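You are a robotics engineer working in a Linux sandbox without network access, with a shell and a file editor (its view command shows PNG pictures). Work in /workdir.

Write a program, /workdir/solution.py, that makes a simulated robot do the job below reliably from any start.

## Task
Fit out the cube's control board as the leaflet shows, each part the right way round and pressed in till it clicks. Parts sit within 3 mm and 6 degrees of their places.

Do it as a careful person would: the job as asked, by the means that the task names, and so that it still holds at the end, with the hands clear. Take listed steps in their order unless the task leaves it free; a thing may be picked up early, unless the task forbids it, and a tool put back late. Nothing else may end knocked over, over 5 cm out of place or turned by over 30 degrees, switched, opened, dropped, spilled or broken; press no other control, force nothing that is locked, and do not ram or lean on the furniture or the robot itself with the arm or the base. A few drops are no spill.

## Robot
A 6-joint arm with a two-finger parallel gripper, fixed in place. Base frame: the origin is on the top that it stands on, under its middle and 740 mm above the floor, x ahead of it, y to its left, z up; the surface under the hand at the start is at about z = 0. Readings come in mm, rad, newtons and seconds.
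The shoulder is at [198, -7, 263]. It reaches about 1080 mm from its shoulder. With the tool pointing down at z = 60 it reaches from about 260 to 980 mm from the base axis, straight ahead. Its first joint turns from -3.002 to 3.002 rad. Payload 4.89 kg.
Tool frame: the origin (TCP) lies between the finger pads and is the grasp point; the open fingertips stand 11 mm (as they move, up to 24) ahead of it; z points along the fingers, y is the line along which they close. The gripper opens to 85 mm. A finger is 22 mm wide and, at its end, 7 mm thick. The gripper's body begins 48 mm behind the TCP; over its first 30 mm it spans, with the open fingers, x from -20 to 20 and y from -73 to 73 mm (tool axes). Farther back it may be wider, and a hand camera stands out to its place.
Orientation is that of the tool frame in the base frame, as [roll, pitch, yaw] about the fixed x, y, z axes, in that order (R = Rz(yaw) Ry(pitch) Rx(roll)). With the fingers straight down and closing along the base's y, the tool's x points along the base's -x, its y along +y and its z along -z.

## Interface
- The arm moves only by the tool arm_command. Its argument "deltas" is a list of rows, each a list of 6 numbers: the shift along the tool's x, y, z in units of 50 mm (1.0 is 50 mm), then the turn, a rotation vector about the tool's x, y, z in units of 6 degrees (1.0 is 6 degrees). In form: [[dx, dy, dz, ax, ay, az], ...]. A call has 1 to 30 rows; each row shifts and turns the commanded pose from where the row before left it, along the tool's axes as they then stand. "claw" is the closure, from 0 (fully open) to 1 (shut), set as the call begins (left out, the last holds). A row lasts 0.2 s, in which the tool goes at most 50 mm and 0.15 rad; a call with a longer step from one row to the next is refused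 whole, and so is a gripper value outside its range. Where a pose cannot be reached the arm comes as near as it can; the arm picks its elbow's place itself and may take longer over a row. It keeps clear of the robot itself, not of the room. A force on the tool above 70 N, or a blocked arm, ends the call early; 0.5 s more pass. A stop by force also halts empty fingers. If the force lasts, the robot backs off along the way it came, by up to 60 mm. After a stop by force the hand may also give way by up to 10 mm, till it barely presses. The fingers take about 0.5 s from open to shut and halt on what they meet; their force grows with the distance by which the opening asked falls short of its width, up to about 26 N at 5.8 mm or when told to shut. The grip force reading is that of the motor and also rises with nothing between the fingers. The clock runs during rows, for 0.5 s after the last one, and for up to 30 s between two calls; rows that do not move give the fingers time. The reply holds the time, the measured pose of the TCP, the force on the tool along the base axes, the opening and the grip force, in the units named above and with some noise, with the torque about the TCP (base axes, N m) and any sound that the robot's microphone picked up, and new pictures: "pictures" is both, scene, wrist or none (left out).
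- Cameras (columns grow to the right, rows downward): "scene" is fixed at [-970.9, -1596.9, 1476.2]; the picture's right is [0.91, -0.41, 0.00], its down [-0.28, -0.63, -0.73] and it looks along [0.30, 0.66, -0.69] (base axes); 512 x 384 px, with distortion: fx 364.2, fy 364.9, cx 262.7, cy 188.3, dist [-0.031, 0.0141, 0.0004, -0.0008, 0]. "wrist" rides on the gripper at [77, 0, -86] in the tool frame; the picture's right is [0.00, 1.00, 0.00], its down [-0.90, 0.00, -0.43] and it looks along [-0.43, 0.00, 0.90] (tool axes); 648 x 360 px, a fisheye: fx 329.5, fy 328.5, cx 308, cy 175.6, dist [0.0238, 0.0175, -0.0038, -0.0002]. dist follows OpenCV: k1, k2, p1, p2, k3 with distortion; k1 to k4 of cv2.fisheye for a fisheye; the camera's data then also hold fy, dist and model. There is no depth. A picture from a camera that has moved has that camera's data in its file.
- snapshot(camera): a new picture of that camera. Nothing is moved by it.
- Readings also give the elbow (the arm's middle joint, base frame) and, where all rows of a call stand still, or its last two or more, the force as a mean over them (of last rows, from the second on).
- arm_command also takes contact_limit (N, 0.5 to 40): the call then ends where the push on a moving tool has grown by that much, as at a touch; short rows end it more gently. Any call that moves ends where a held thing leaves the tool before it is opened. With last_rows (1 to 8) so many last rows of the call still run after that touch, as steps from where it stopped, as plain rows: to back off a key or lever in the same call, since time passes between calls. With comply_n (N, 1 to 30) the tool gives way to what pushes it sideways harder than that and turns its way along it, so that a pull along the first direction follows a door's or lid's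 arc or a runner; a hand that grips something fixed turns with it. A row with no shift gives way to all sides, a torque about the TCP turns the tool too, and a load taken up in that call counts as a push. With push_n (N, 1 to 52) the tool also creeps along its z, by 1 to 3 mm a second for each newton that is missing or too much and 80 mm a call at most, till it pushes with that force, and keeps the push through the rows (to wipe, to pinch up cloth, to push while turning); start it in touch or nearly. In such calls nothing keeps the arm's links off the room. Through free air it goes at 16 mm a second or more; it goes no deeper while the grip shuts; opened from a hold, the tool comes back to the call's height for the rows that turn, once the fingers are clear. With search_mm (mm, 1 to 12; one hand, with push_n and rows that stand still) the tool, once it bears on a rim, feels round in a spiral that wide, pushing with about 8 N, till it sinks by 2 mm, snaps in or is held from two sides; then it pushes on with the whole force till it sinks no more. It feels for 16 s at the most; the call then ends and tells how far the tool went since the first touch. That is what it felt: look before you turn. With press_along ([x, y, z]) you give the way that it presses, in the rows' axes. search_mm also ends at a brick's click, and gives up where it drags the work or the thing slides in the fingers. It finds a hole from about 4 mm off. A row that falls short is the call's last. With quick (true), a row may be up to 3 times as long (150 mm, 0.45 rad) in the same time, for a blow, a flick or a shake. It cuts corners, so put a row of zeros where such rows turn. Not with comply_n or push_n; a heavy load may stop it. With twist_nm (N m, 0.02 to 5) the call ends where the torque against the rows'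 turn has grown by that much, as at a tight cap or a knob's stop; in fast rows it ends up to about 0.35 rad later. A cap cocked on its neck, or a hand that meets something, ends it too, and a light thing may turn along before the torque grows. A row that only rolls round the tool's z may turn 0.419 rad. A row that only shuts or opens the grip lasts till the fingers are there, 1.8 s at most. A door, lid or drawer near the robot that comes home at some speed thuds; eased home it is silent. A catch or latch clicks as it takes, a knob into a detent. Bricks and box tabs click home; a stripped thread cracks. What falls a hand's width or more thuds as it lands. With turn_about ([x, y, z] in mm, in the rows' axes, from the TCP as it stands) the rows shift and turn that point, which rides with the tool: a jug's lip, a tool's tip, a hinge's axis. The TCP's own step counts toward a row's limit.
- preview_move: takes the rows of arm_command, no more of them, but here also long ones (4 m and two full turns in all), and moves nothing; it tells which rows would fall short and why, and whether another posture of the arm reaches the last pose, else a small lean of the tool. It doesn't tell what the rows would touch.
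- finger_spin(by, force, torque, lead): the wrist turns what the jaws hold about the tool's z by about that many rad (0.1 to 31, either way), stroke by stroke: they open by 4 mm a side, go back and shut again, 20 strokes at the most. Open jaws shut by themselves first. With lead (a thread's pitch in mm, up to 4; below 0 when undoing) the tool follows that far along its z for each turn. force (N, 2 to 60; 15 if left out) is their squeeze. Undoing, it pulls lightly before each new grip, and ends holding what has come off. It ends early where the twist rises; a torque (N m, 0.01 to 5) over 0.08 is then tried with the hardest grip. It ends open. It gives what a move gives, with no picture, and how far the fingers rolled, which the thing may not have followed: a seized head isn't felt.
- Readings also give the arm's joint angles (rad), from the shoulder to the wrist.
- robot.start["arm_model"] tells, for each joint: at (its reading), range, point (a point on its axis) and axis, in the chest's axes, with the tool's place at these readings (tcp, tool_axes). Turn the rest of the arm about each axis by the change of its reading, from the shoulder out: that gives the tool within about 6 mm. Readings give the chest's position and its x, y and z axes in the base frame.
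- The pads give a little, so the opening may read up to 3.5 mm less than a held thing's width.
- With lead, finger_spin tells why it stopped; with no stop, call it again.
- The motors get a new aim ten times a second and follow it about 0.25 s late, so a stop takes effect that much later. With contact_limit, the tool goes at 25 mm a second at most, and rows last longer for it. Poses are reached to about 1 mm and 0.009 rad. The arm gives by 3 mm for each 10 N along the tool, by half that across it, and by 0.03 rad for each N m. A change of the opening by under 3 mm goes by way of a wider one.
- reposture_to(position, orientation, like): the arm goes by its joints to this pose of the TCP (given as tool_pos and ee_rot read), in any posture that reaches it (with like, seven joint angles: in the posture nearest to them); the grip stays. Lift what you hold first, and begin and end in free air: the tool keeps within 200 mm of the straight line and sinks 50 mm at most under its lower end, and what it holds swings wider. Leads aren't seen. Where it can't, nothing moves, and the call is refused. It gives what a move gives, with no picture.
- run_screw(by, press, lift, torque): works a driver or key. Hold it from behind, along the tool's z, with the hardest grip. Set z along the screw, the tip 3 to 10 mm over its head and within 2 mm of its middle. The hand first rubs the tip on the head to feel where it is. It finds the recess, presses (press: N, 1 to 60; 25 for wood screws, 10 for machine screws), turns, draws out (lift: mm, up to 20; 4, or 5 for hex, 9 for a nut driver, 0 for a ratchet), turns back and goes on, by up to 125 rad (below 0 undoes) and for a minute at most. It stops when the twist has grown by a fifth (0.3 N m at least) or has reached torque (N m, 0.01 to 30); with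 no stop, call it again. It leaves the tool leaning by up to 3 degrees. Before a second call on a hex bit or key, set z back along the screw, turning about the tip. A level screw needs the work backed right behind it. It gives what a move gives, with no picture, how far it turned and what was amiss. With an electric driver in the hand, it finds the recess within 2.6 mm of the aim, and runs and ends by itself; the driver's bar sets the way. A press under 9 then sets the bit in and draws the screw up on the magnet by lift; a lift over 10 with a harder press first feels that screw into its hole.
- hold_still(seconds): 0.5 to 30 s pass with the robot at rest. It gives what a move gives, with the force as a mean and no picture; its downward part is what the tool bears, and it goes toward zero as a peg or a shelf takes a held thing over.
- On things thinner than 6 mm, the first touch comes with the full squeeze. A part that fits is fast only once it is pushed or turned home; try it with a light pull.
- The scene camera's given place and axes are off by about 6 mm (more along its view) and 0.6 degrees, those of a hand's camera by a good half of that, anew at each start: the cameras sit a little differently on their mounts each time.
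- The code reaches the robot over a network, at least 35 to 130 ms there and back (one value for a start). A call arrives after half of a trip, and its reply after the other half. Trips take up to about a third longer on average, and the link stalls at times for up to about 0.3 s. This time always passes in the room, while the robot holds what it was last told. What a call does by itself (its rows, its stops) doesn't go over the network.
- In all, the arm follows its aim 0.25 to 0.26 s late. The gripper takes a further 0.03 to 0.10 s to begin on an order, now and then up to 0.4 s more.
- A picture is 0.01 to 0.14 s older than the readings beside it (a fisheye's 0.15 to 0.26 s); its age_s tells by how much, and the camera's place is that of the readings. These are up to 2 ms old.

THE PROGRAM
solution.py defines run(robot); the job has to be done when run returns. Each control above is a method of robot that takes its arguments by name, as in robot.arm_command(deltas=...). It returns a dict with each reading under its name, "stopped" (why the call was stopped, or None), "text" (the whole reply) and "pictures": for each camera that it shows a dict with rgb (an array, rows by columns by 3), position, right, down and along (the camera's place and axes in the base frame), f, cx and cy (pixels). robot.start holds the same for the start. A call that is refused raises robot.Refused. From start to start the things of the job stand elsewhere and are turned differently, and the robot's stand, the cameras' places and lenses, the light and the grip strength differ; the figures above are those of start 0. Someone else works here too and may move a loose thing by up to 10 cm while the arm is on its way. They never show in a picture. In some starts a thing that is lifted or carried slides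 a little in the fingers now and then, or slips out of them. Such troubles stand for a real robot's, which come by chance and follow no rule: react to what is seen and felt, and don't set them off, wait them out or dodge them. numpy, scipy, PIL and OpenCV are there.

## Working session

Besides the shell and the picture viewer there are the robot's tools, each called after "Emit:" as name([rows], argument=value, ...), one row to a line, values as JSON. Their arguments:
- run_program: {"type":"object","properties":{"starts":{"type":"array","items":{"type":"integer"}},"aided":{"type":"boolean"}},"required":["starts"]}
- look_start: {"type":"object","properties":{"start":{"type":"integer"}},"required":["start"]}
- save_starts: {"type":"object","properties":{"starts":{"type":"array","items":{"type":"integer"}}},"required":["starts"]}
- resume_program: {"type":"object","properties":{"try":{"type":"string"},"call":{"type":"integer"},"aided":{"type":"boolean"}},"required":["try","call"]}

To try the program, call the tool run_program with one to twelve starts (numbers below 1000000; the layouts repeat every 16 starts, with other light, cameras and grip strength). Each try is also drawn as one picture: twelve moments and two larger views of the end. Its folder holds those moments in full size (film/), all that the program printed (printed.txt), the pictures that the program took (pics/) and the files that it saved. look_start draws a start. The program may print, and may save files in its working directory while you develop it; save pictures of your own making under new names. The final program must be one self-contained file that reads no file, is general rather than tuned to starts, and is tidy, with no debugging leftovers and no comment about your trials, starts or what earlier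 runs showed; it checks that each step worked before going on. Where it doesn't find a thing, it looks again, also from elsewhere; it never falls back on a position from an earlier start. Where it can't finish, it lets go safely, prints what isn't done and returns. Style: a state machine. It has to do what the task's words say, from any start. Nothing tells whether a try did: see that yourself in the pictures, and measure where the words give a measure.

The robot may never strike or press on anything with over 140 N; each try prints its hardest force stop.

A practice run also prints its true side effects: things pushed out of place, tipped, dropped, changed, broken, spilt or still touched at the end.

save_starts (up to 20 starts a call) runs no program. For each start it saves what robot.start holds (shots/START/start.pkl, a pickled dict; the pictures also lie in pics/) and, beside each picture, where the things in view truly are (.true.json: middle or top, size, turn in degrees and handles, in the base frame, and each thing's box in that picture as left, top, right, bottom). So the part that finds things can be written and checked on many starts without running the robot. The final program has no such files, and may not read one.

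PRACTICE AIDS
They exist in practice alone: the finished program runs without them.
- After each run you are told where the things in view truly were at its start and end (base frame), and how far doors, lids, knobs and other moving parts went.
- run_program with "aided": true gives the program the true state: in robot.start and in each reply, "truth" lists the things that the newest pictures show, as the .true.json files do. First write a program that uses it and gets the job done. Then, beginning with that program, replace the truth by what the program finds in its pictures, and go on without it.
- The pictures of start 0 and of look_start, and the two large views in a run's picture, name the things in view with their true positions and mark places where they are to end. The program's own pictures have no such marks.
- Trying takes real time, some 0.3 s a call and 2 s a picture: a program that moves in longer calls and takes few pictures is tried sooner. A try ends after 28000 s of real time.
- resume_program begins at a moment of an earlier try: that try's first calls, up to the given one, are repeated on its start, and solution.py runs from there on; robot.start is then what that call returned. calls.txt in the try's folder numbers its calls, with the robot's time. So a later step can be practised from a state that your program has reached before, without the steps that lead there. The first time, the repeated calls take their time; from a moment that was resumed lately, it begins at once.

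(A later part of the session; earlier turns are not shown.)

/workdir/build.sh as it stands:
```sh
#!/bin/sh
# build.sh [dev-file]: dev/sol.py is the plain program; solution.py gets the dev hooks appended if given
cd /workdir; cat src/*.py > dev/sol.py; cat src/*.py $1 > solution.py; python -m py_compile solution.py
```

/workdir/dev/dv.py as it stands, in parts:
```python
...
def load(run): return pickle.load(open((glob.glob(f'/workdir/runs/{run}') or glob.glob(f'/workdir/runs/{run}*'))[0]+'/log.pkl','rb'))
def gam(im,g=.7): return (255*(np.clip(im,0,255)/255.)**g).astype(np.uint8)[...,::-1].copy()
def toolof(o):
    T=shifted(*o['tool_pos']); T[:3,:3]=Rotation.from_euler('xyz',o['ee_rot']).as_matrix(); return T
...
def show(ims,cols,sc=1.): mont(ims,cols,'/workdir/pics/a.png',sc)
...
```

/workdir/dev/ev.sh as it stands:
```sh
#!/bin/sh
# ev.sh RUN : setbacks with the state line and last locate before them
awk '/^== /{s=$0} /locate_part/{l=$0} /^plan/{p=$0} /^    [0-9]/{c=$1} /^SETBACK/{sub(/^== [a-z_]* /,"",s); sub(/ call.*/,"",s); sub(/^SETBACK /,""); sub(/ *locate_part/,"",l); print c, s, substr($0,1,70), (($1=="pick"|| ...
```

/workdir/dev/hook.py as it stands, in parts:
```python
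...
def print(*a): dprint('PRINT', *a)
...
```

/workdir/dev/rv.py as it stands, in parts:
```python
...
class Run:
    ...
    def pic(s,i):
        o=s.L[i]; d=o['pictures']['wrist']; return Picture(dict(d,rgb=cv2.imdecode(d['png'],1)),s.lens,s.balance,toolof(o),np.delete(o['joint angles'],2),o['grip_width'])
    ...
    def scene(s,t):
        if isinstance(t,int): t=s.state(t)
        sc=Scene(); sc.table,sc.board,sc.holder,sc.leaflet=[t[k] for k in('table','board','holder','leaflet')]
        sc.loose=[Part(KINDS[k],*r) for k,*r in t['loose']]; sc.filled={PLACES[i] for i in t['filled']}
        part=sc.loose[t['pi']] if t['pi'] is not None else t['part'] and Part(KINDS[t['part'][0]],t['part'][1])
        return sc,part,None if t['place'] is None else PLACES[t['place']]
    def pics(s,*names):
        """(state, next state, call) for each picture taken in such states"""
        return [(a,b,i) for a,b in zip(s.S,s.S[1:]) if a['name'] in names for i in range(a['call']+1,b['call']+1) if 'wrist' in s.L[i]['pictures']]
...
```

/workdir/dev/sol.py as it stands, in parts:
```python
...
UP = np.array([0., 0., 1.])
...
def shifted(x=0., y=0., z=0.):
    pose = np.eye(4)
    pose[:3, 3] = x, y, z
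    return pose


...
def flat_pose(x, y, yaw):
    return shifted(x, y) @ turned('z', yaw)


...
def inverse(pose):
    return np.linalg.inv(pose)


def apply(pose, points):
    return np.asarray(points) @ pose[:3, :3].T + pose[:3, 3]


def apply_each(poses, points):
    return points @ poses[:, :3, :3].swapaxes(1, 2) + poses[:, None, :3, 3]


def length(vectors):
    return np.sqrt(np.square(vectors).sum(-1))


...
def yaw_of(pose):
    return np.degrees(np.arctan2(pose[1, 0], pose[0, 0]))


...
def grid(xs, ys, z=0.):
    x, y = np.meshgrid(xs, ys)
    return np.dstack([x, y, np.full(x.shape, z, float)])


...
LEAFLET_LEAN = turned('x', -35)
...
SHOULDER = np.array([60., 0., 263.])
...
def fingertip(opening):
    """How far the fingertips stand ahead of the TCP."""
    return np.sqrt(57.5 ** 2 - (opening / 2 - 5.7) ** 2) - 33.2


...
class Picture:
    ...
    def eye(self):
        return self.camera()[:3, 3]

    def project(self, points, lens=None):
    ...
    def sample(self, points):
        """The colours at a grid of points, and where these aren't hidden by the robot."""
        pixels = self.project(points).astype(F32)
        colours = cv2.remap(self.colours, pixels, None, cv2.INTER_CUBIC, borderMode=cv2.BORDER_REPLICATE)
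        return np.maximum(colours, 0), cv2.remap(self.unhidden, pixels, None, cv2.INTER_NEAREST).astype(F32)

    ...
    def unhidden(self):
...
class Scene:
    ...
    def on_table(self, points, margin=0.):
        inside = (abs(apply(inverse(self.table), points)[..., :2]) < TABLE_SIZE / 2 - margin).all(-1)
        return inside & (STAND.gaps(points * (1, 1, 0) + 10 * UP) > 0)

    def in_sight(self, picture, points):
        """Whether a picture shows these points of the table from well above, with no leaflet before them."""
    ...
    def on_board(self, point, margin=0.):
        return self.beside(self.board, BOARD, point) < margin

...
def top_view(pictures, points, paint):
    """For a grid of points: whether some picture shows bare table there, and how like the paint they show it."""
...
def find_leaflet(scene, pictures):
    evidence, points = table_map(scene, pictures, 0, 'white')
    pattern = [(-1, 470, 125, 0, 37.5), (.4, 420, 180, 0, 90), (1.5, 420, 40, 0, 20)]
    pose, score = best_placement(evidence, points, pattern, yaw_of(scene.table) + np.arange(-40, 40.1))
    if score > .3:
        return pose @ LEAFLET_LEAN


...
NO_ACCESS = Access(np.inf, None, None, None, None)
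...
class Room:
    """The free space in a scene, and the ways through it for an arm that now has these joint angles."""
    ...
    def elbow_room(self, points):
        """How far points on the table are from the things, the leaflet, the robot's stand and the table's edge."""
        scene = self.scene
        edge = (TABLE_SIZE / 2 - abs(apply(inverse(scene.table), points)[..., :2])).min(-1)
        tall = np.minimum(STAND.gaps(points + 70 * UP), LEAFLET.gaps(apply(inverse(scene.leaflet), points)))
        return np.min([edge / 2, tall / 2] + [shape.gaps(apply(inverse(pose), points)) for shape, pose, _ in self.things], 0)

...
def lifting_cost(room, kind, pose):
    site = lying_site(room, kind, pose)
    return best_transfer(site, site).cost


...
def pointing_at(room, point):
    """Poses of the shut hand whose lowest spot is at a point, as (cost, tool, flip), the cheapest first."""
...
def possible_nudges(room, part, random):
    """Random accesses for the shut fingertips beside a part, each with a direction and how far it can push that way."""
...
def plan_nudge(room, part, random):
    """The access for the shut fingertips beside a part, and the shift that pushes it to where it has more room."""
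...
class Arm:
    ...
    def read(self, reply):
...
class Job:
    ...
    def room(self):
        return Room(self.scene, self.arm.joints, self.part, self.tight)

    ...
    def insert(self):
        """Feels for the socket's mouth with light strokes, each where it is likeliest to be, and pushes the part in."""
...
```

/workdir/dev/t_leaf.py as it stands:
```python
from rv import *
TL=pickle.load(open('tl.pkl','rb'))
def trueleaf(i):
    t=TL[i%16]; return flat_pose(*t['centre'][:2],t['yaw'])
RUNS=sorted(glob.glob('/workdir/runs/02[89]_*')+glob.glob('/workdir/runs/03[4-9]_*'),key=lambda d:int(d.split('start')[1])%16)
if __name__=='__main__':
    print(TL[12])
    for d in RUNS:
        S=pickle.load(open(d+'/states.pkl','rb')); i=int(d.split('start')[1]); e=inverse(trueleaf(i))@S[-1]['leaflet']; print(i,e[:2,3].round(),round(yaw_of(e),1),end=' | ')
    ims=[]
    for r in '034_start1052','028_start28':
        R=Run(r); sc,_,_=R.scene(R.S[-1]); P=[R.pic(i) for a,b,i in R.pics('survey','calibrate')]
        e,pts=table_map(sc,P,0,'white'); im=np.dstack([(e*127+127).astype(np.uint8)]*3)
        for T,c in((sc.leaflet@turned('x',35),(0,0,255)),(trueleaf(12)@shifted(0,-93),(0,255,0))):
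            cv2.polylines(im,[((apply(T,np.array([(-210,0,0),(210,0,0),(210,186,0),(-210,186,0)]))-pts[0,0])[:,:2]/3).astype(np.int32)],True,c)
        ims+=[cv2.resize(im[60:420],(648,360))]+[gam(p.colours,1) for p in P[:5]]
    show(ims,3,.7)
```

View /workdir/pics/a.png

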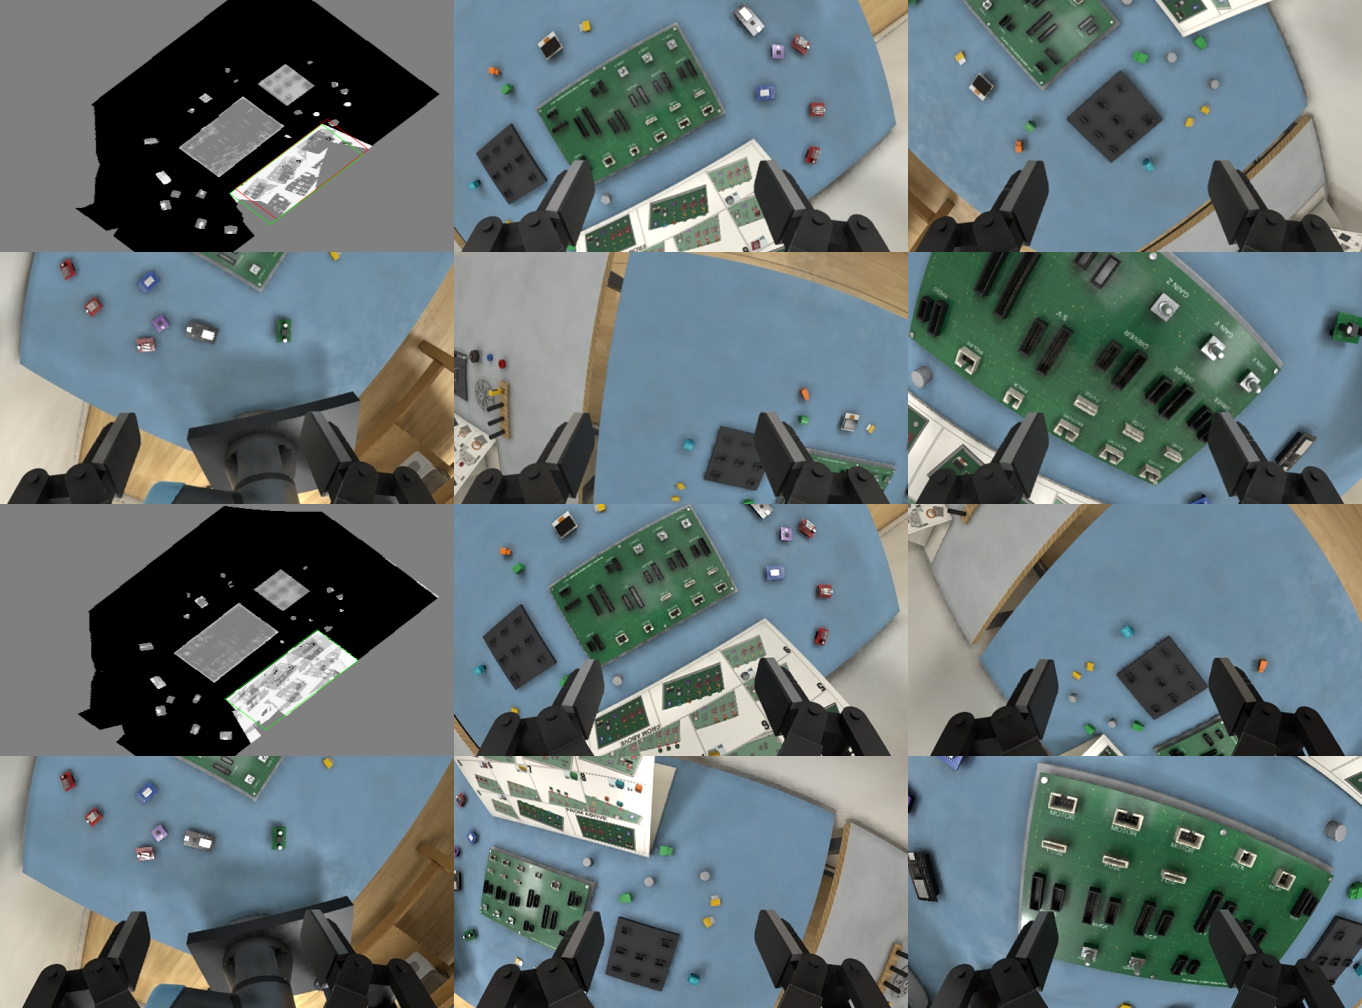

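```bash
cd /workdir/dev; cat > t_x.py <<'E'
from t_leaf import *
ims=[]
for r in 1052,1047,1054:
    R=Run(f'034_start{r}'); sc,_,_=R.scene(R.S[-1]); P=[R.pic(i) for a,b,i in R.pics('survey','calibrate')]
    T=trueleaf(r)@shifted(0,-93); pts=apply(T,grid(np.arange(-324,324),np.arange(260,-100,-1.),0))
    bare,pa=top_view(P,pts,'white'); e=np.where(bare,-1,np.nan_to_num(pa)); im=np.dstack([(e*127+127).astype(np.uint8)]*3); im[np.isnan(pa)]=(0,90,0); cv2.rectangle(im,(114,74),(534,260),(0,0,255)); ims.append(im)
    bad=[top_view([p],pts,'white')[0][80:255,120:528].mean() for p in P]; print(np.round(bad,2)); p=P[np.argmax(bad)]
    ims+=[gam(p.colours*(.5+.5*p.unhidden[...,None]),1),gam(p.data['rgb'],1)]
show(ims,3,.7)
E
python t_x.py
```

```text
[0. 0. 0. 0. 0. 0. 0. 0.]
[0. 0. 0. 0. 0. 0. 0. 0.]
[0. 0. 0. 0. 0. 0. 0. 0.]
```

View /workdir/pics/a.png

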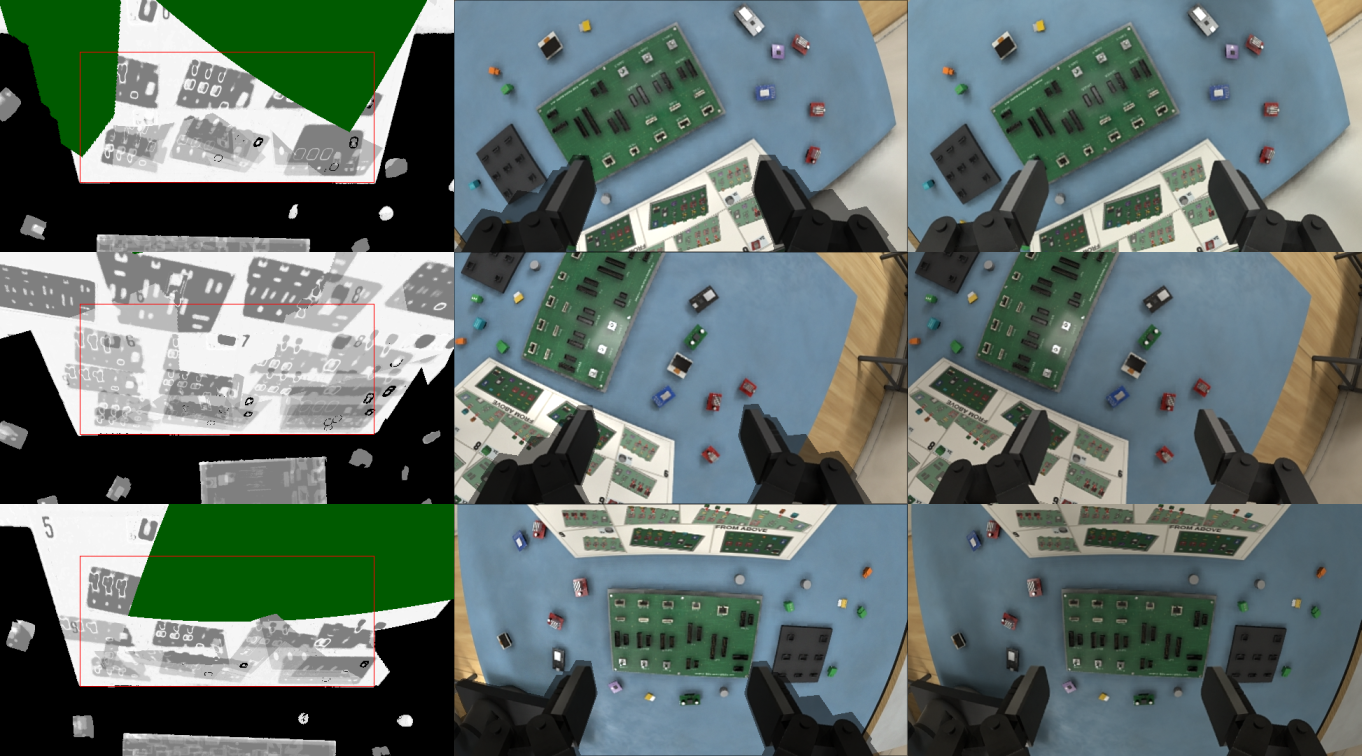

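```bash
cd /workdir/dev; cat > e5.py <<'E'
import sys; sys.path.insert(0,'/workdir/dev'); from ed import F
with F('50') as f:
    f.r('''    if score > .3:
        return pose @ LEAFLET_LEAN
''','''    if score > .3:
        return fit_leaflet(pose, pictures)


def fit_leaflet(foot, pictures):
    """The leaflet's pose near this foot in which bare table shows just outside its lower edges, and not inside them."""
    def bare_edges(out):
        front = np.linspace((-200, -out, 0), (200, -out, 0), 20)
        ends = [np.linspace(10 * way, 130 * way, 9) + (x, 0, 0) for x in (-210 - out, 210 + out) for way in (np.eye(3)[1], LEAFLET_LEAN[:3, 2])]
        return top_view(pictures, apply_each(poses, np.vstack([front, *ends])), 'white')[0].sum(1)

    changes = itertools.product(range(-60, 61, 2), range(-6, 7, 2), np.arange(-1.5, 1.6, .5))
    poses = np.array([foot @ flat_pose(*change) for change in sorted(changes, key=length)])
    return poses[sum(np.sign(out) * bare_edges(out) for out in (-5, -2, 2, 5)).argmax()] @ LEAFLET_LEAN
''')
E
python e5.py; cat > t_x.py <<'E'
from t_leaf import *
for d in RUNS[int(sys.argv[1])::2]:
    R=Run(os.path.basename(d)); i=int(d.split('start')[1]); sc,_,_=R.scene(R.S[-1]); P=[R.pic(i) for a,b,i in R.pics('survey')]; C=[R.pic(i) for a,b,i in R.pics('calibrate')][:4]; t=time.time()
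    e=inverse(trueleaf(i)@shifted(0,-93))@find_leaflet(sc,P+C); t=time.time()-t; R.lens[:]=0; f=inverse(trueleaf(i)@shifted(0,-93))@find_leaflet(sc,P)
    print(i,*e[:2,3].round().astype(int),round(yaw_of(e),1),'/',*f[:2,3].round().astype(int),end=' | ',flush=True)
print(t)
E
python t_x.py 0 > o0.txt 2>&1 & python t_x.py 1 > o1.txt 2>&1; wait; cat o0.txt o1.txt
```

```text
16 -3 0 0.5 / -3 -1 | 33 -1 -2 -0.0 / 2 -2 | 1073 3 0 -0.5 / 6 0 | 18 1 -1 1.0 / -2 3 | 21 4 -1 0.5 / 6 -3 | 38 -1 -1 0.5 / -8 -2 | 1030 2 -2 0.5 / 4 -5 | 1047 -8 0 0.0 / 1 -2 | 40 3 -2 -0.5 / 5 -2 | 25 -1 -2 -0.0 / -4 -6 | 1001 -2 0 -0.0 / -4 4 | 26 -1 -1 0.5 / 1 -1 | 27 -1 0 -0.0 / -7 3 | 28 -1 0 -0.0 / 3 0 | 45 0 -2 -0.0 / -2 -2 | 1069 1 1 -0.0 / -1 -3 | 46 -1 1 -0.0 / -1 -2 | 47 2 -6 0.5 / 1 -3 | 2.1844964027404785
32 1 -3 0.5 / -7 4 | 17 -2 0 -0.0 / -2 0 | 33 -3 -2 -0.0 / -3 -5 | 20 -1 -1 0.0 / 5 -4 | 22 1 1 1.0 / 4 -4 | 1062 2 -1 0.5 / 3 -4 | 23 -1 0 -0.0 / -3 0 | 24 0 -1 0.0 / 3 2 | 1000 -1 -2 -0.0 / 0 0 | 41 0 0 -0.0 / 4 2 | 42 0 -1 -0.0 / 0 -1 | 1066 -1 -2 -0.0 / 0 -2 | 1051 1 -2 -1.0 / -2 5 | 1052 4 -2 -0.5 / 4 2 | 29 0 -1 -0.0 / 4 -1 | 30 -1 0 -0.5 / 1 2 | 1054 -4 0 -0.0 / -2 -3 | 31 1 -4 1.0 / 4 -9 | 2.4719436168670654
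```

```bash
cd /workdir; for r in 33 1000 1062 1073; do echo "## $r"; grep -n -B4 -A16 "^== nudge" runs/034_start$r/dev.txt | grep -v "^[0-9]*-    [0-9]\|PRINT\|== recover\|== choose" | cut -d- -f2- | cut -c1-120; done; cat dev/t_why.py
```

```text
## 33
   locate_part ([565.0, 687.0, 6.6], 105.5, 'tilt', 0, 'q', 0.72, 1)
== make_plan (1, 'gyro') call 33 cpu 38
plan NONE
63:== nudge (1, 'gyro') call 33 cpu 39
   plan_nudge [-62.   0.   0.]
== look (1, 'gyro') call 39 cpu 41
   locate_part ([513.1, 670.7, 6.7], 120.6, 'tilt', 0, 'q', 0.7, 1)
== make_plan (1, 'gyro') call 40 cpu 42
plan direct 2.5 flip 1 lean 15.0 15.0 w 25.7 h 2.5 open 39.7 32.7 way 3 3
== pick (1, 'gyro') call 40 cpu 42
   locate_part ([513.1, 671.0, 6.6], 120.8, 'tilt', 0, 'q', 0.7, 2)
## 1000
   locate_part ([1026.6, -569.3, 3.4], -173.9, 'tilt', 76, 'q', 0.15, 3)
== make_plan (18, 'knob') call 335 cpu 224
plan NONE
679:== nudge (18, 'knob') call 335 cpu 224
   plan_nudge None
SETBACK nudge the knob cannot be reached where it lies
== look (18, 'knob') call 335 cpu 224
   locate_part ([102.0, -374.5, 7.9], -164.9, 'tilt', 0, 'q', 0.62, 1)
== make_plan (18, 'knob') call 338 cpu 225
plan direct 1.1 flip 1 lean 5.0 5.0 w 18.2 h 2.5 open 32.2 25.2 way 3 3
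== pick (18, 'knob') call 338 cpu 226
   locate_part ([101.8, -374.6, 7.9], -164.9, 'tilt', 0, 'q', 0.62, 2)
## 1062
   locate_part ([415.9, -410.3, 8.5], -41.1, 'tilt', 90, 'q', 0.42, 1)
== make_plan (13, 'green block') call 292 cpu 210
plan NONE
615:== nudge (13, 'green block') call 292 cpu 211
   plan_nudge [-17.32050808  10.           0.        ]
== look (13, 'green block') call 297 cpu 215
   track_board [0.1, -0.5, 0.0, 0.0, 0.0, -0.0]
   locate_part ([403.2, -402.2, 8.5], 0.7, 'tilt', 90, 'q', 0.39, 1)
== look (13, 'green block') call 298 cpu 216
   track_board [-0.0, 0.2, 0.0, 0.0, 0.0, -0.0]
   locate_part ([403.2, -402.2, 8.5], -9.6, 'tilt', 90, 'q', 0.38, 2)
== look (13, 'green block') call 299 cpu 222
## 1073
   locate_part ([565.1, 687.1, 6.6], 105.7, 'tilt', 0, 'q', 0.71, 1)
== make_plan (1, 'gyro') call 25 cpu 39
plan NONE
54:== nudge (1, 'gyro') call 25 cpu 39
   plan_nudge [-62.   0.   0.]
== look (1, 'gyro') call 31 cpu 42
   locate_part ([520.3, 667.6, 6.7], 122.0, 'tilt', 0, 'q', 0.68, 1)
== make_plan (1, 'gyro') call 32 cpu 43
plan direct 6.7 flip 1 lean 20.0 20.0 w 25.7 h 2.5 open 39.7 32.7 way 3 3
== pick (1, 'gyro') call 32 cpu 47
   locate_part ([520.2, 667.7, 6.6], 121.9, 'tilt', 0, 'q', 0.68, 2)
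from rv import *
def why(room,part):
    out=[]
    for g in grasps_at(part.kind,part.pose):
        for flip in FLIPS:
            best=None
            for gr in g:
                tool=part.pose@gr.tool; j=joints_for(tool,flip)
                if not within_range(j): r=(-999,'range')
                else:
                    h=hand_outline(gr.width+5); c=link_centres(j[None]); P=apply(tool,h); pts,rad=hand_balls(gr.width+5)
                    r=(room.arm_gaps(j[None],h)[0].round(),'hand-stand %.0f self %.0f table %.0f things %.1f low %.1f cost %.1f'%(STAND.gaps(P).min(),self_gaps(j[None],P[None])[0],(c[0,:,2]-LINK_RADII).min()-25,room.things_gap(apply(tool,pts),rad),(apply(tool,pts)[:,2]-rad).min(),gr.cost))
                if best is None or r[0]>best[0]: best=r
            out.append((best[0],gr.width,flip,round(lean_of(tool)),tool[:3,2].round(1).tolist(),'cam',tool[2,0].round(1),best[1]))
    for o in sorted(out,reverse=True)[:8]: print(*o)
if __name__=='__main__':
    R=Run('017_start15'); t=R.state(24); sc,part,place=R.scene(t); part=Part(PROCESSOR,flat_pose(121,-177,160),.5); sc.loose.append(part); why(Room(sc,t['joints'],part),part)
```

```bash
cd /workdir/dev; python - <<'E'
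import json,glob,pickle
A={}
def add(t,src): A.setdefault((t['name'],*[round(v/6) for v in t['centre'][:2]]),(t['name'],t['centre'],t['yaw'],t['tilt'],set()))[4].add(src)
for i in 3,1011,1027,1059:
    for f in glob.glob(f'/workdir/shots/{i}/pics/*.true.json'):
        tr=json.load(open(f)); tr=tr if isinstance(tr,list) else tr.get('things',tr)
        for t in tr: add(t,i)
L=pickle.load(open('/workdir/runs/027_start3/log.pkl','rb'))
for o in L[:20]:
    for t in o.get('truth',[]): add(t,0)
for k in sorted(A): print(*A[k])
E
sed -n 1,20p ../src/30_body.py; sh ev.sh 027_start3 | cut -c1-110 | uniq -f1 -c | head -30; cat ../runs/027_start3/printed.txt | tail -3
```

```text
black processor module [563.0, -466.0, 7.0] 168.0 0 {0, 1027, 1059, 3, 1011}
blue radio module [667.0, -137.0, 7.0] 61.0 0 {0, 1027, 1059, 3, 1011}
connector holder [3.0, -215.0, 9.0] 180.0 0 {0}
control board [270.0, -250.0, 19.0] 180.0 0 {0, 1027, 1059, 3, 1011}
green regulator module [553.0, -273.0, 11.0] 45.0 0 {0, 1027, 1059, 3, 1011}
green terminal block [21.0, -259.0, 22.0] 114.0 0 {0, 1059, 3, 1011}
green terminal block [176.0, -29.0, 7.0] -141.0 90 {0, 1027, 1059, 3, 1011}
green terminal block [328.0, -373.0, 12.0] -104.0 0 {0, 1027, 1059, 3, 1011}
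grey knob [-119.0, -288.0, 8.0] 154.0 0 {0}
grey knob [-91.0, -358.0, 8.0] 35.0 0 {0}
leaflet [253.0, -509.0, 133.0] -179.0 0 {0, 1027}
orange terminal block [58.0, -388.0, 7.0] 19.0 90 {0, 1027, 1059, 3, 1011}
purple gyro module [216.0, -94.0, 7.0] 91.0 0 {0, 1027, 1059, 3, 1011}
red driver module [364.0, -72.0, 13.0] -111.0 0 {0, 1027, 1059, 3, 1011}
red driver module [508.0, -143.0, 13.0] -172.0 0 {0, 1027, 1059, 3, 1011}
red driver module [518.0, -390.0, 13.0] -122.0 0 {0, 1027, 1059, 3, 1011}
teal relay [201.0, -376.0, 13.0] 107.0 0 {0, 1027, 1059, 3, 1011}
white display module [685.0, -348.0, 8.0] 139.0 0 {0, 1027, 1059, 3, 1011}
yellow fuse [-142.0, -190.0, 2.0] 140.0 86 {0}
yellow fuse [248.0, -45.0, 2.0] -24.0 86 {0, 1027, 1059, 3, 1011}
yellow fuse [307.0, -88.0, 2.0] -154.0 86 {0, 1027, 1059, 3, 1011}


# ------------------------------------------------------------------------------- the robot's body

SHOULDER = np.array([60., 0., 263.])
UPPER_ARM, FOREARM, SIDESTEP, WRIST, HAND = 425., 392., 134., 100., 242.
JOINT_LOW = np.array([-2.4, -1.0, .25, -1.12, -2.75, -3.0])
JOINT_HIGH = np.array([2.4, 1.9, 2.83, 4.73, 2.75, 3.0])
CAMERA = shifted(77, 0, -86) @ turned('y', -25.5) @ turned('z', 90)
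PLATE = box('black', 266, 345, 68, 100, 17, -39.5)
MAST_PLACE, MAST_RADIUS = np.array([-85., -168.]), 30
STAND = Shape(PLATE, rod('black', 225, 0, 68), rod('black', 2 * MAST_RADIUS, 100, 1200, *MAST_PLACE))
MAST_CENTRES = np.array([(*MAST_PLACE, z) for z in range(100, 700, 25)])


def arm_points(joints):
    """Elbow, forearm's end and wrist, and the axes of the last three joints, for one or many postures."""
    base, shoulder, elbow, first, second, _ = np.moveaxis(np.asarray(joints), -1, 0)[..., None]
    ahead = np.cos(base) * (1, 0, 0) + np.sin(base) * (0, 1, 0)
    side = np.cos(base) * (0, 1, 0) - np.sin(base) * (1, 0, 0)
      1 31 (0, 'processor') press the processor does not click home 
     12 476 (10, 'fuse') look there is no free way to a place to look from  ([551.4, -90.4, 2.1], 0.1, 'tilt', 86, 'q'
      1 618 (17, 'knob') pick there is no free way  ([-118.6, -288.1, 7.9], -18.6, 'tilt', 0, 'q', 0.52, 1)
      1 618 (17, 'knob') look there is no free way to a place to look from  ([-118.6, -288.1, 7.9], -18.6, 'tilt', 0, 
      1 620 (17, 'knob') pick there is no free way  ([-119.0, -288.4, 7.9], -18.7, 'tilt', 0, 'q', 0.55, 2)
      1 620 (17, 'knob') look there is no free way to a place to look from  ([-119.0, -288.4, 7.9], -18.7, 'tilt', 0, 
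      1 622 (17, 'knob') pick there is no free way  ([-119.0, -288.2, 7.9], -9.8, 'tilt', 0, 'q', 0.54, 2)
      1 622 (17, 'knob') look there is no free way to a place to look from  ([-119.0, -288.2, 7.9], -9.8, 'tilt', 0, '
      3 638 (17, 'knob') look the arm fell short of a pose  ([-119.0, -288.3, 7.9], -9.3, 'tilt', 0, 'q', 0.53, 2)
      2 640 (17, 'knob') look there is no free way to a place to look from  ([-119.0, -288.3, 7.9], -9.3, 'tilt', 0, '
     12 640 (18, 'knob') look there is no free way to a place to look from  ([-119.0, -288.3, 7.9], -9.3, 'tilt', 0, '
      4 640 (3, 'display') look there is no free way to a place to look from  ([-119.0, -288.3, 7.9], -9.3, 'tilt', 0,
      4 640 (10, 'fuse') look there is no free way to a place to look from  ([-119.0, -288.3, 7.9], -9.3, 'tilt', 0, '
      4 640 (17, 'knob') look there is no free way to a place to look from  ([-119.0, -288.3, 7.9], -9.3, 'tilt', 0, '
      4 640 (18, 'knob') look there is no free way to a place to look from  ([-119.0, -288.3, 7.9], -9.3, 'tilt', 0, '
      1 640 None inspect there is no free way to a place to look from 
open [3, 10, 17, 18] real 2625 calls 641 t 2273.0 cpu 535
```

```bash
cd /workdir/dev; cat > t_x.py <<'E'
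from rv import *
R=Run('027_start3'); C=[i for a,b,i in R.pics('survey','search','inspect')]; print(C)
def sc(i):
    p=R.pic(i); q=np.array([(x,y,0.) for x in range(-150,151,30) for y in range(-200,150,30)]); px=p.project(q); return ((px>0)&(px<(648,360))).all(1).mean()
C=sorted(C,key=sc)[-9:]
show([gam(R.pic(i).data['rgb']) for i in C],3,.9)
E
python t_x.py
```

```text
[1, 3, 6, 8]
```

View /workdir/pics/a.png

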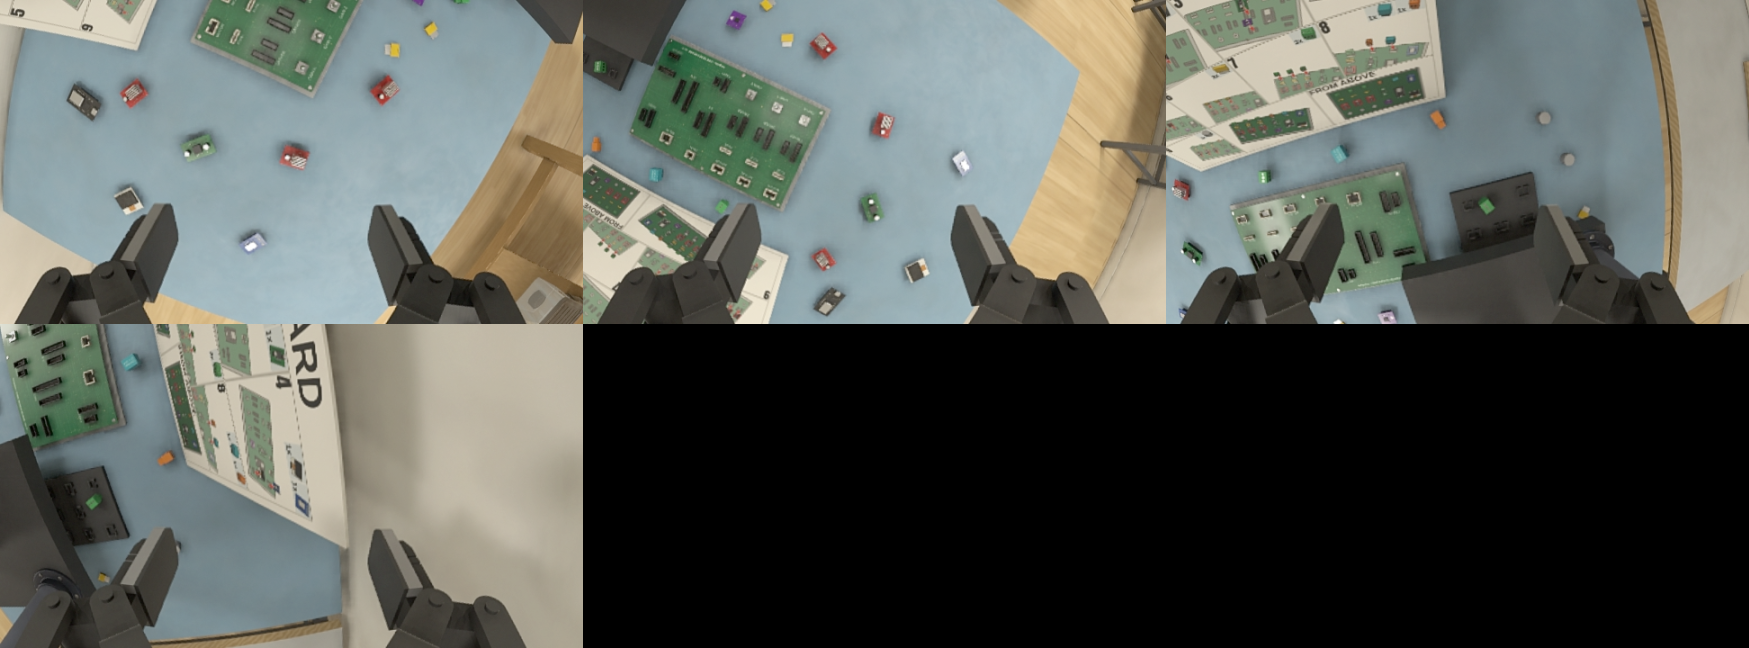

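```bash
cd /workdir/dev; cat > e6.py <<'E'
import sys; sys.path.insert(0,'/workdir/dev'); from ed import F
with F('50') as f:
    f.r('''        points = [point for point in points if scene.in_sight(picture, point) and (kind is lost or not scene.on_board(point))]
''','''        points = [point for point in points if scene.in_sight(picture, point)
                  and (kind is lost or scene.on_table(point, 25) and not scene.on_board(point))]
''')
    f.r("self.on_table(points, -10) &","self.on_table(points, 8) &")
E
python e6.py; cat > t_x.py <<'E'
from rv import *
R=Run('029_start46'); ims=[]
for a,b in zip(R.S,R.S[1:]):
    if a['name']=='nudge':
        sc,part,place=R.scene(a); i=max(i for i in range(a['call']+1) if 'wrist' in R.L[i]['pictures']); p=R.pic(i)
        m=apply(inverse(sc.board),part.middle); pts=apply(sc.board,grid(np.arange(-45,45,.4)+(round(m[0]/40)*40),np.arange(45,-45,-.4)+round(m[1]/40)*40,19))
        im=gam(p.sample(pts)[0]); o=apply(inverse(sc.board),pts[0,0]); px=lambda q: tuple(((apply(inverse(sc.board),q)-o)[:2]*(2.5,-2.5)).astype(int).tolist())
        for c in apply(part.pose,part.kind.shape.corners[0]): cv2.circle(im,px(c),1,(255,0,255),-1)
        tips=[apply(toolof(R.L[k]),(0,0,fingertip(0))) for k in range(a['call']+1,b['call']+1)]
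        if len(tips)>3: cv2.arrowedLine(im,px(tips[-4]),px(tips[-3]),(0,0,255))
        cv2.putText(im,f"{a['call']} z{m[2]:.0f} q{R.L[b['call']-2]['stopped'] and 'STOP'}",(2,12),0,.45,(255,255,255)); ims.append(im)
show(ims,7)
E
python t_x.py; grep -A0 "plan_nudge\|^plan\|SETBACK" ../runs/029_start46/dev.txt | cut -c1-70 | sed -n '/SETB/,$p' | tr '\n' '|' | cut -c1-2200
```

```text
SETBACK carry stopped in row 21: the held thing left the tool; the com|--|plan NONE|--|   plan_nudge [  3.1256672  -17.72653955   0.        ]|--|plan NONE|--|   plan_nudge [  8.99902654 -10.7246222    0.        ]|--|plan NONE|--|   plan_nudge [  7.         -12.12435565   0.        ]|--|plan NONE|--|   plan_nudge [ 3.42020143 -9.39692621  0.        ]|--|plan NONE|--|   plan_nudge [  8.99902654 -10.7246222    0.        ]|--|plan NONE|--|   plan_nudge [ -0. -62.   0.]|--|SETBACK look the fuse is not where it was seen|--|plan NONE|--|   plan_nudge [ 10.28460175 -12.25671109   0.        ]|--|plan NONE|--|   plan_nudge [10.39230485 -6.          0.        ]|--|plan NONE|--|   plan_nudge [3.         5.19615242 0.        ]|--|plan NONE|--|   plan_nudge [5.63815572 2.05212086 0.        ]|--|plan NONE|--|   plan_nudge [0. 6. 0.]|--|plan NONE|--|   plan_nudge [-0. -6.  0.]|--|plan NONE|--|   plan_nudge [ 0. 62.  0.]|--|plan STAGE 2.5 flip -1 lean 0.0 0.0 w 18.4 h 0.0 open 32.4 32.4 way 3 |--|plan direct 6.0 flip -1 lean 55.0 31.0 w 18.4 h 0.0 open 32.4 25.4 way|--|plan direct 6.0 flip -1 lean 55.0 31.0 w 18.4 h 0.0 open 32.4 25.4 way|--|plan direct 2.0 flip -1 lean 15.0 15.0 w 16.9 h 10.5 open 30.9 23.9 wa|--|plan STAGE 3.2 flip 1 lean 15.0 15.0 w 16.9 h 2.5 open 30.9 30.9 way 3|--|plan STAGE 3.4 flip 1 lean 45.0 45.0 w 16.9 h 2.5 open 30.9 30.9 way 3|--|plan direct 0.8 flip 1 lean 5.0 5.0 w 13.8 h 14.5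 open 27.8 20.8 way 3|--|plan STAGE 3.6 flip 1 lean 35.0 55.0 w 16.9 h 2.5 open 30.9 30.9 way 3|--|plan direct 0.8 flip 1 lean 0.0 0.0 w 13.8 h 14.5 open 27.8 20.8 way 3|--|plan direct 0.5 flip 1 lean 0.0 0.0 w 15.5 h 12.5 open 29.5 22.5 way 3|--|plan STAGE 1.3 flip 1 lean 20.0 20.0 w 11.9 h 2.5 open 25.9 25.9 way 3|--|plan STAGE 4.0 flip 1 lean 60.0 30.0 w 11.9 h 2.5 open 25.9 25.9 way 3|--|plan direct 0.6 flip 1 lean 0.0 0.0 w 11.9 h 12.5 open 25.9 18.9 way 3|--|plan direct 0.8 flip 1 lean 0.0 0.0 w 18.2 h 2.5 open 32.2 25.2 way 3 |--|plan direct 0.8 flip 1 lean 0.0 0.0 w 18.2 h 2.5 open 32.2 25.2 way 3 |--|plan direct 0.8 flip 1 lean 0.0 0.0 w 18.2 h 2.5 open 32.2 25.2 way 3 |--|plan STAGE 1.7 flip 1 lean 0.0 0.0 w 18.4 h 0.0 open 32.4 32.4 way 3 3|--|plan direct 5.4 flip 
```

View /workdir/pics/a.png

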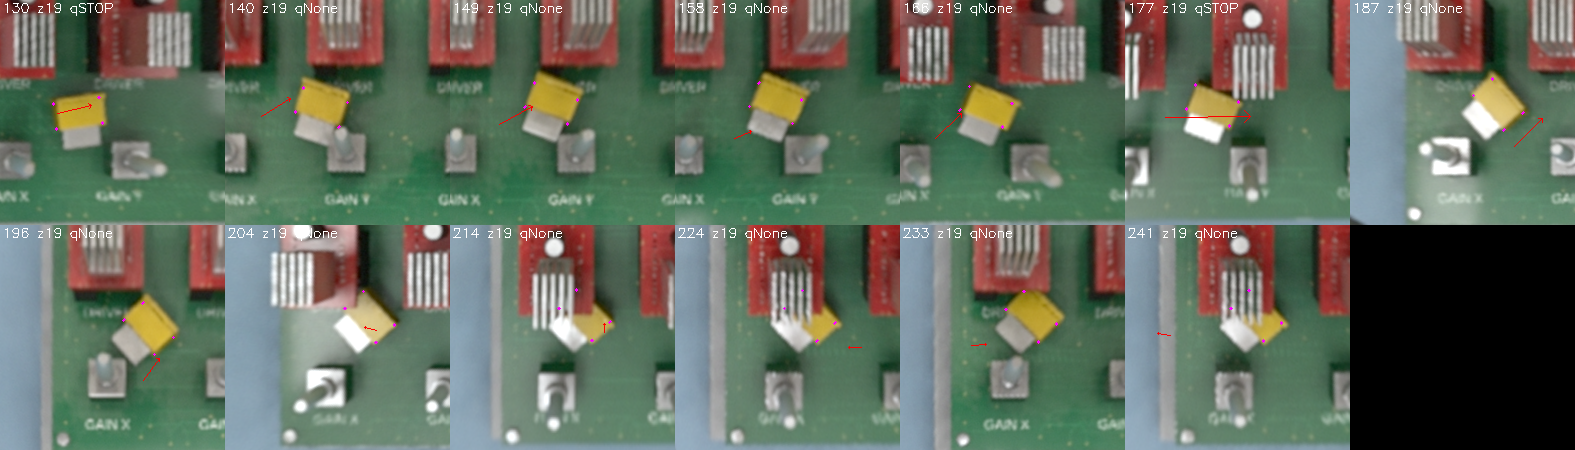

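```bash
cd /workdir/dev; cat > t_nud.py <<'E'
from rv import *
cases=[]
for r in ['029_start46','034_start1062','034_start33']+[os.path.basename(d) for d in glob.glob('/workdir/runs/02[678]_*') if 'start3' not in d and os.path.exists(d+'/dev.txt') and 'plan_nudge' in open(d+'/dev.txt').read()]:
    try: R=Run(r)
    except Exception: continue
    cases+=[(r,R,a) for a in R.S if a['name']=='nudge']
for r,R,a in cases[int(sys.argv[1])::2]:
    sc,part,place=R.scene(a); room=Room(sc,a['joints'],part); out=[]; t=time.time()
    for seed in range(2):
        acc,push=plan_nudge(room,part,np.random.default_rng(seed))
        out.append(None if push is None else ((inverse(sc.board)[:3,:3]@push)[:2].round().astype(int).tolist(),round(float(lifting_cost(room,part.kind,shifted(*push)@part.pose)),1)))
    print(r,a['call'],part.kind.name,out,round((time.time()-t)/2),flush=True)
E
python t_nud.py 0 > o0.txt 2>&1 & python t_nud.py 1 > o1.txt 2>&1; wait; sort o0.txt o1.txt
```

```text
027_start10 121 regulator [([-12, -13], 0.6), ([-14, -11], 0.6)] 1
027_start10 181 radio [([-62, 2], inf), ([-62, 2], inf)] 2
027_start10 517 fuse [([2, 62], 0.7), ([2, 62], 0.7)] 1
027_start10 525 fuse [([2, 62], 1.7), ([2, 62], 1.7)] 1
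027_start10 534 fuse [([13, 61], inf), ([2, 62], inf)] 2
027_start4 415 fuse [([-14, 12], 2.5), ([-18, 3], 6.0)] 3
027_start4 424 fuse [([-28, 5], inf), ([-6, -33], inf)] 4
027_start4 438 fuse [([-58, 21], 6.3), ([56, -21], 2.8)] 1
027_start4 448 fuse [([14, -12], inf), ([-37, 7], inf)] 1
027_start4 457 fuse [([26, -5], 1.8), ([30, -11], 4.5)] 2
027_start4 629 green block [([0, 62], 0.7), ([-11, 61], 0.7)] 1
027_start4 718 orange block [([-14, -39], 3.6), ([-13, -36], 4.6)] 5
027_start4 726 orange block [([-10, 61], 1.6), ([-11, -59], 6.0)] 4
028_start16 246 green block [([-47, -40], 1.4), ([-58, -21], 1.3)] 1
028_start17 28 gyro [([0, -62], 0.8), ([0, -62], 0.8)] 3
028_start17 36 gyro [([0, -62], 0.8), ([0, -62], 0.8)] 3
028_start17 42 gyro [([11, -61], 0.9), ([0, -62], 0.8)] 2
028_start24 283 orange block [([-62, -3], 0.6), ([-59, 18], 0.7)] 1
029_start46 130 fuse [([9, 11], inf), ([15, 6], 4.2)] 4
029_start46 140 fuse [([-62, 0], 4.9), ([12, 7], inf)] 4
029_start46 149 fuse [([-62, 0], 5.9), ([3, 8], inf)] 4
029_start46 158 fuse [([22, -4], inf), ([15, 6], inf)] 4
029_start46 166 fuse [([16, 9], inf), ([14, 3], inf)] 5
029_start46 177 fuse [([21, 8], inf), ([-2, 12], inf)] 4
029_start46 187 fuse [([32, 0], inf), ([-62, 0], 1.6)] 4
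029_start46 196 fuse [([9, 16], inf), ([9, 16], inf)] 6
029_start46 204 fuse [([62, 0], inf), ([18, 3], inf)] 5
029_start46 214 fuse [([-12, 2], inf), ([-8, 1], inf)] 4
029_start46 224 fuse [([-12, 0], inf), ([-8, 1], inf)] 4
029_start46 233 fuse [([-5, 4], inf), ([62, 0], inf)] 5
029_start46 241 fuse [([-12, 2], inf), ([-8, 1], inf)] 4
034_start1062 292 green block [([-36, -13], 3.2), ([-3, -18], 4.8)] 4
034_start33 33 gyro [([0, -62], 0.8), ([0, -62], 0.8)] 2
```

```bash
cd /workdir/dev; cat > e7.py <<'E'
import sys; sys.path.insert(0,'/workdir/dev'); from ed import F
with F('70') as f:
    f.r('''    ways, hands = [(way, far) for way, far in ways if far > 3], pointing_at(room, part.middle)
    for _ in range(8000 if ways and hands else 0):
''','''    ways, hands = [(way, far) for way, far in ways for _ in range(far // 4)], pointing_at(room, part.middle)  # long ways more often
    for _ in range(15000 if ways and hands else 0):
''')
    f.fn('plan_nudge','''
def plan_nudge(room, part, random):
    """The access for the shut fingertips beside a part, and the shift that pushes it to where it has more room."""
    nudges, options, tried = possible_nudges(room, part, random), [], []
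    for most_tried in (8, 16, 24):
        for access, way, most in itertools.islice(nudges, 40):
            for far in {min(most, far) for far in (16, 36, 60)}:
                middle = part.middle + far * way
                cramped = abs(length((middle - SHOULDER)[:2]) - 500) / 2 - 2 * min(room.elbow_room(middle + 5 * UP), 40) - far
                options.append((cramped + access.cost + random.normal(0, 3), access, (far + 2) * way))
        options.sort(key=lambda option: option[0])
        for _, access, push in options:
            if len(tried) < most_tried and all(length(push - other) > 5 for other in tried):
                tried.append(push)
                if lifting_cost(room, part.kind, shifted(*push) @ part.pose) < 8:
                    return access, push
    return options[0][1:] if options else (NO_ACCESS, None)
''')
E
python e7.py; python t_nud.py 0 > o0.txt 2>&1 & sleep 2; python t_nud.py 1 > o1.txt 2>&1; wait; sort o0.txt o1.txt
```

```text
027_start10 121 regulator [([-44, -35], 4.1), ([-41, -46], 2.3)] 3
027_start10 181 radio [([-62, 2], inf), ([-62, 2], inf)] 7
027_start10 517 fuse [([2, 62], 0.7), ([2, 62], 0.7)] 1
027_start10 525 fuse [([2, 62], 1.7), ([2, 62], 1.7)] 1
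027_start10 534 fuse [([2, 62], inf), ([2, 62], inf)] 4
027_start4 415 fuse [([36, -21], 2.9), ([26, -22], 4.1)] 4
027_start4 424 fuse [([-21, 58], 3.2), ([58, -21], 5.4)] 1
027_start4 438 fuse [([58, -21], 3.7), ([45, -26], 2.2)] 2
027_start4 448 fuse [([-35, -6], inf), ([-54, 31], inf)] 5
027_start4 457 fuse [([34, 0], 2.5), ([24, -9], 3.0)] 3
027_start4 629 green block [([-31, 54], 0.7), ([-31, 54], 0.7)] 1
027_start4 718 orange block [([-17, -47], 3.4), ([-13, -36], 4.6)] 5
027_start4 726 orange block [([-10, 61], 1.6), ([-11, -59], 6.0)] 6
028_start16 246 green block [([-47, -40], 1.4), ([-58, -21], 1.3)] 1
028_start17 28 gyro [([0, -62], 0.8), ([0, -62], 0.8)] 4
028_start17 36 gyro [([0, -62], 0.8), ([0, -62], 0.8)] 3
028_start17 42 gyro [([0, -62], 0.8), ([11, -61], 0.9)] 3
028_start24 283 orange block [([-55, 28], 1.0), ([-59, 18], 0.7)] 1
029_start46 130 fuse [([16, 0], 3.2), ([16, 3], 3.3)] 3
029_start46 140 fuse [([-62, 0], 4.9), ([-62, 0], 4.9)] 5
029_start46 149 fuse [([24, 0], inf), ([-62, 0], 5.9)] 7
029_start46 158 fuse [([-62, 0], 5.7), ([20, 4], inf)] 6
029_start46 166 fuse [([20, 0], inf), ([-62, 0], 4.5)] 11
029_start46 177 fuse [([20, 0], inf), ([-62, 0], 3.9)] 7
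029_start46 187 fuse [([-62, 0], 1.6), ([7, 21], inf)] 8
029_start46 196 fuse [([-62, 0], 1.6), ([-62, 0], 1.6)] 13
029_start46 204 fuse [([-24, 0], inf), ([62, 0], inf)] 15
029_start46 214 fuse [([-62, 0], 1.6), ([62, 0], inf)] 9
029_start46 224 fuse [([-12, 2], inf), ([-62, 0], 2.2)] 14
029_start46 233 fuse [([62, 0], inf), ([-62, 0], 2.2)] 8
029_start46 241 fuse [([-62, 0], 2.2), ([-62, 0], 2.2)] 11
034_start1062 292 green block [([-26, -4], 2.5), ([-14, -12], 3.0)] 4
034_start33 33 gyro [([0, -62], 0.8), ([0, -62], 0.8)] 2
```

```bash
cd /workdir; ./build.sh dev/hook.py
```

```text
(no output)
```

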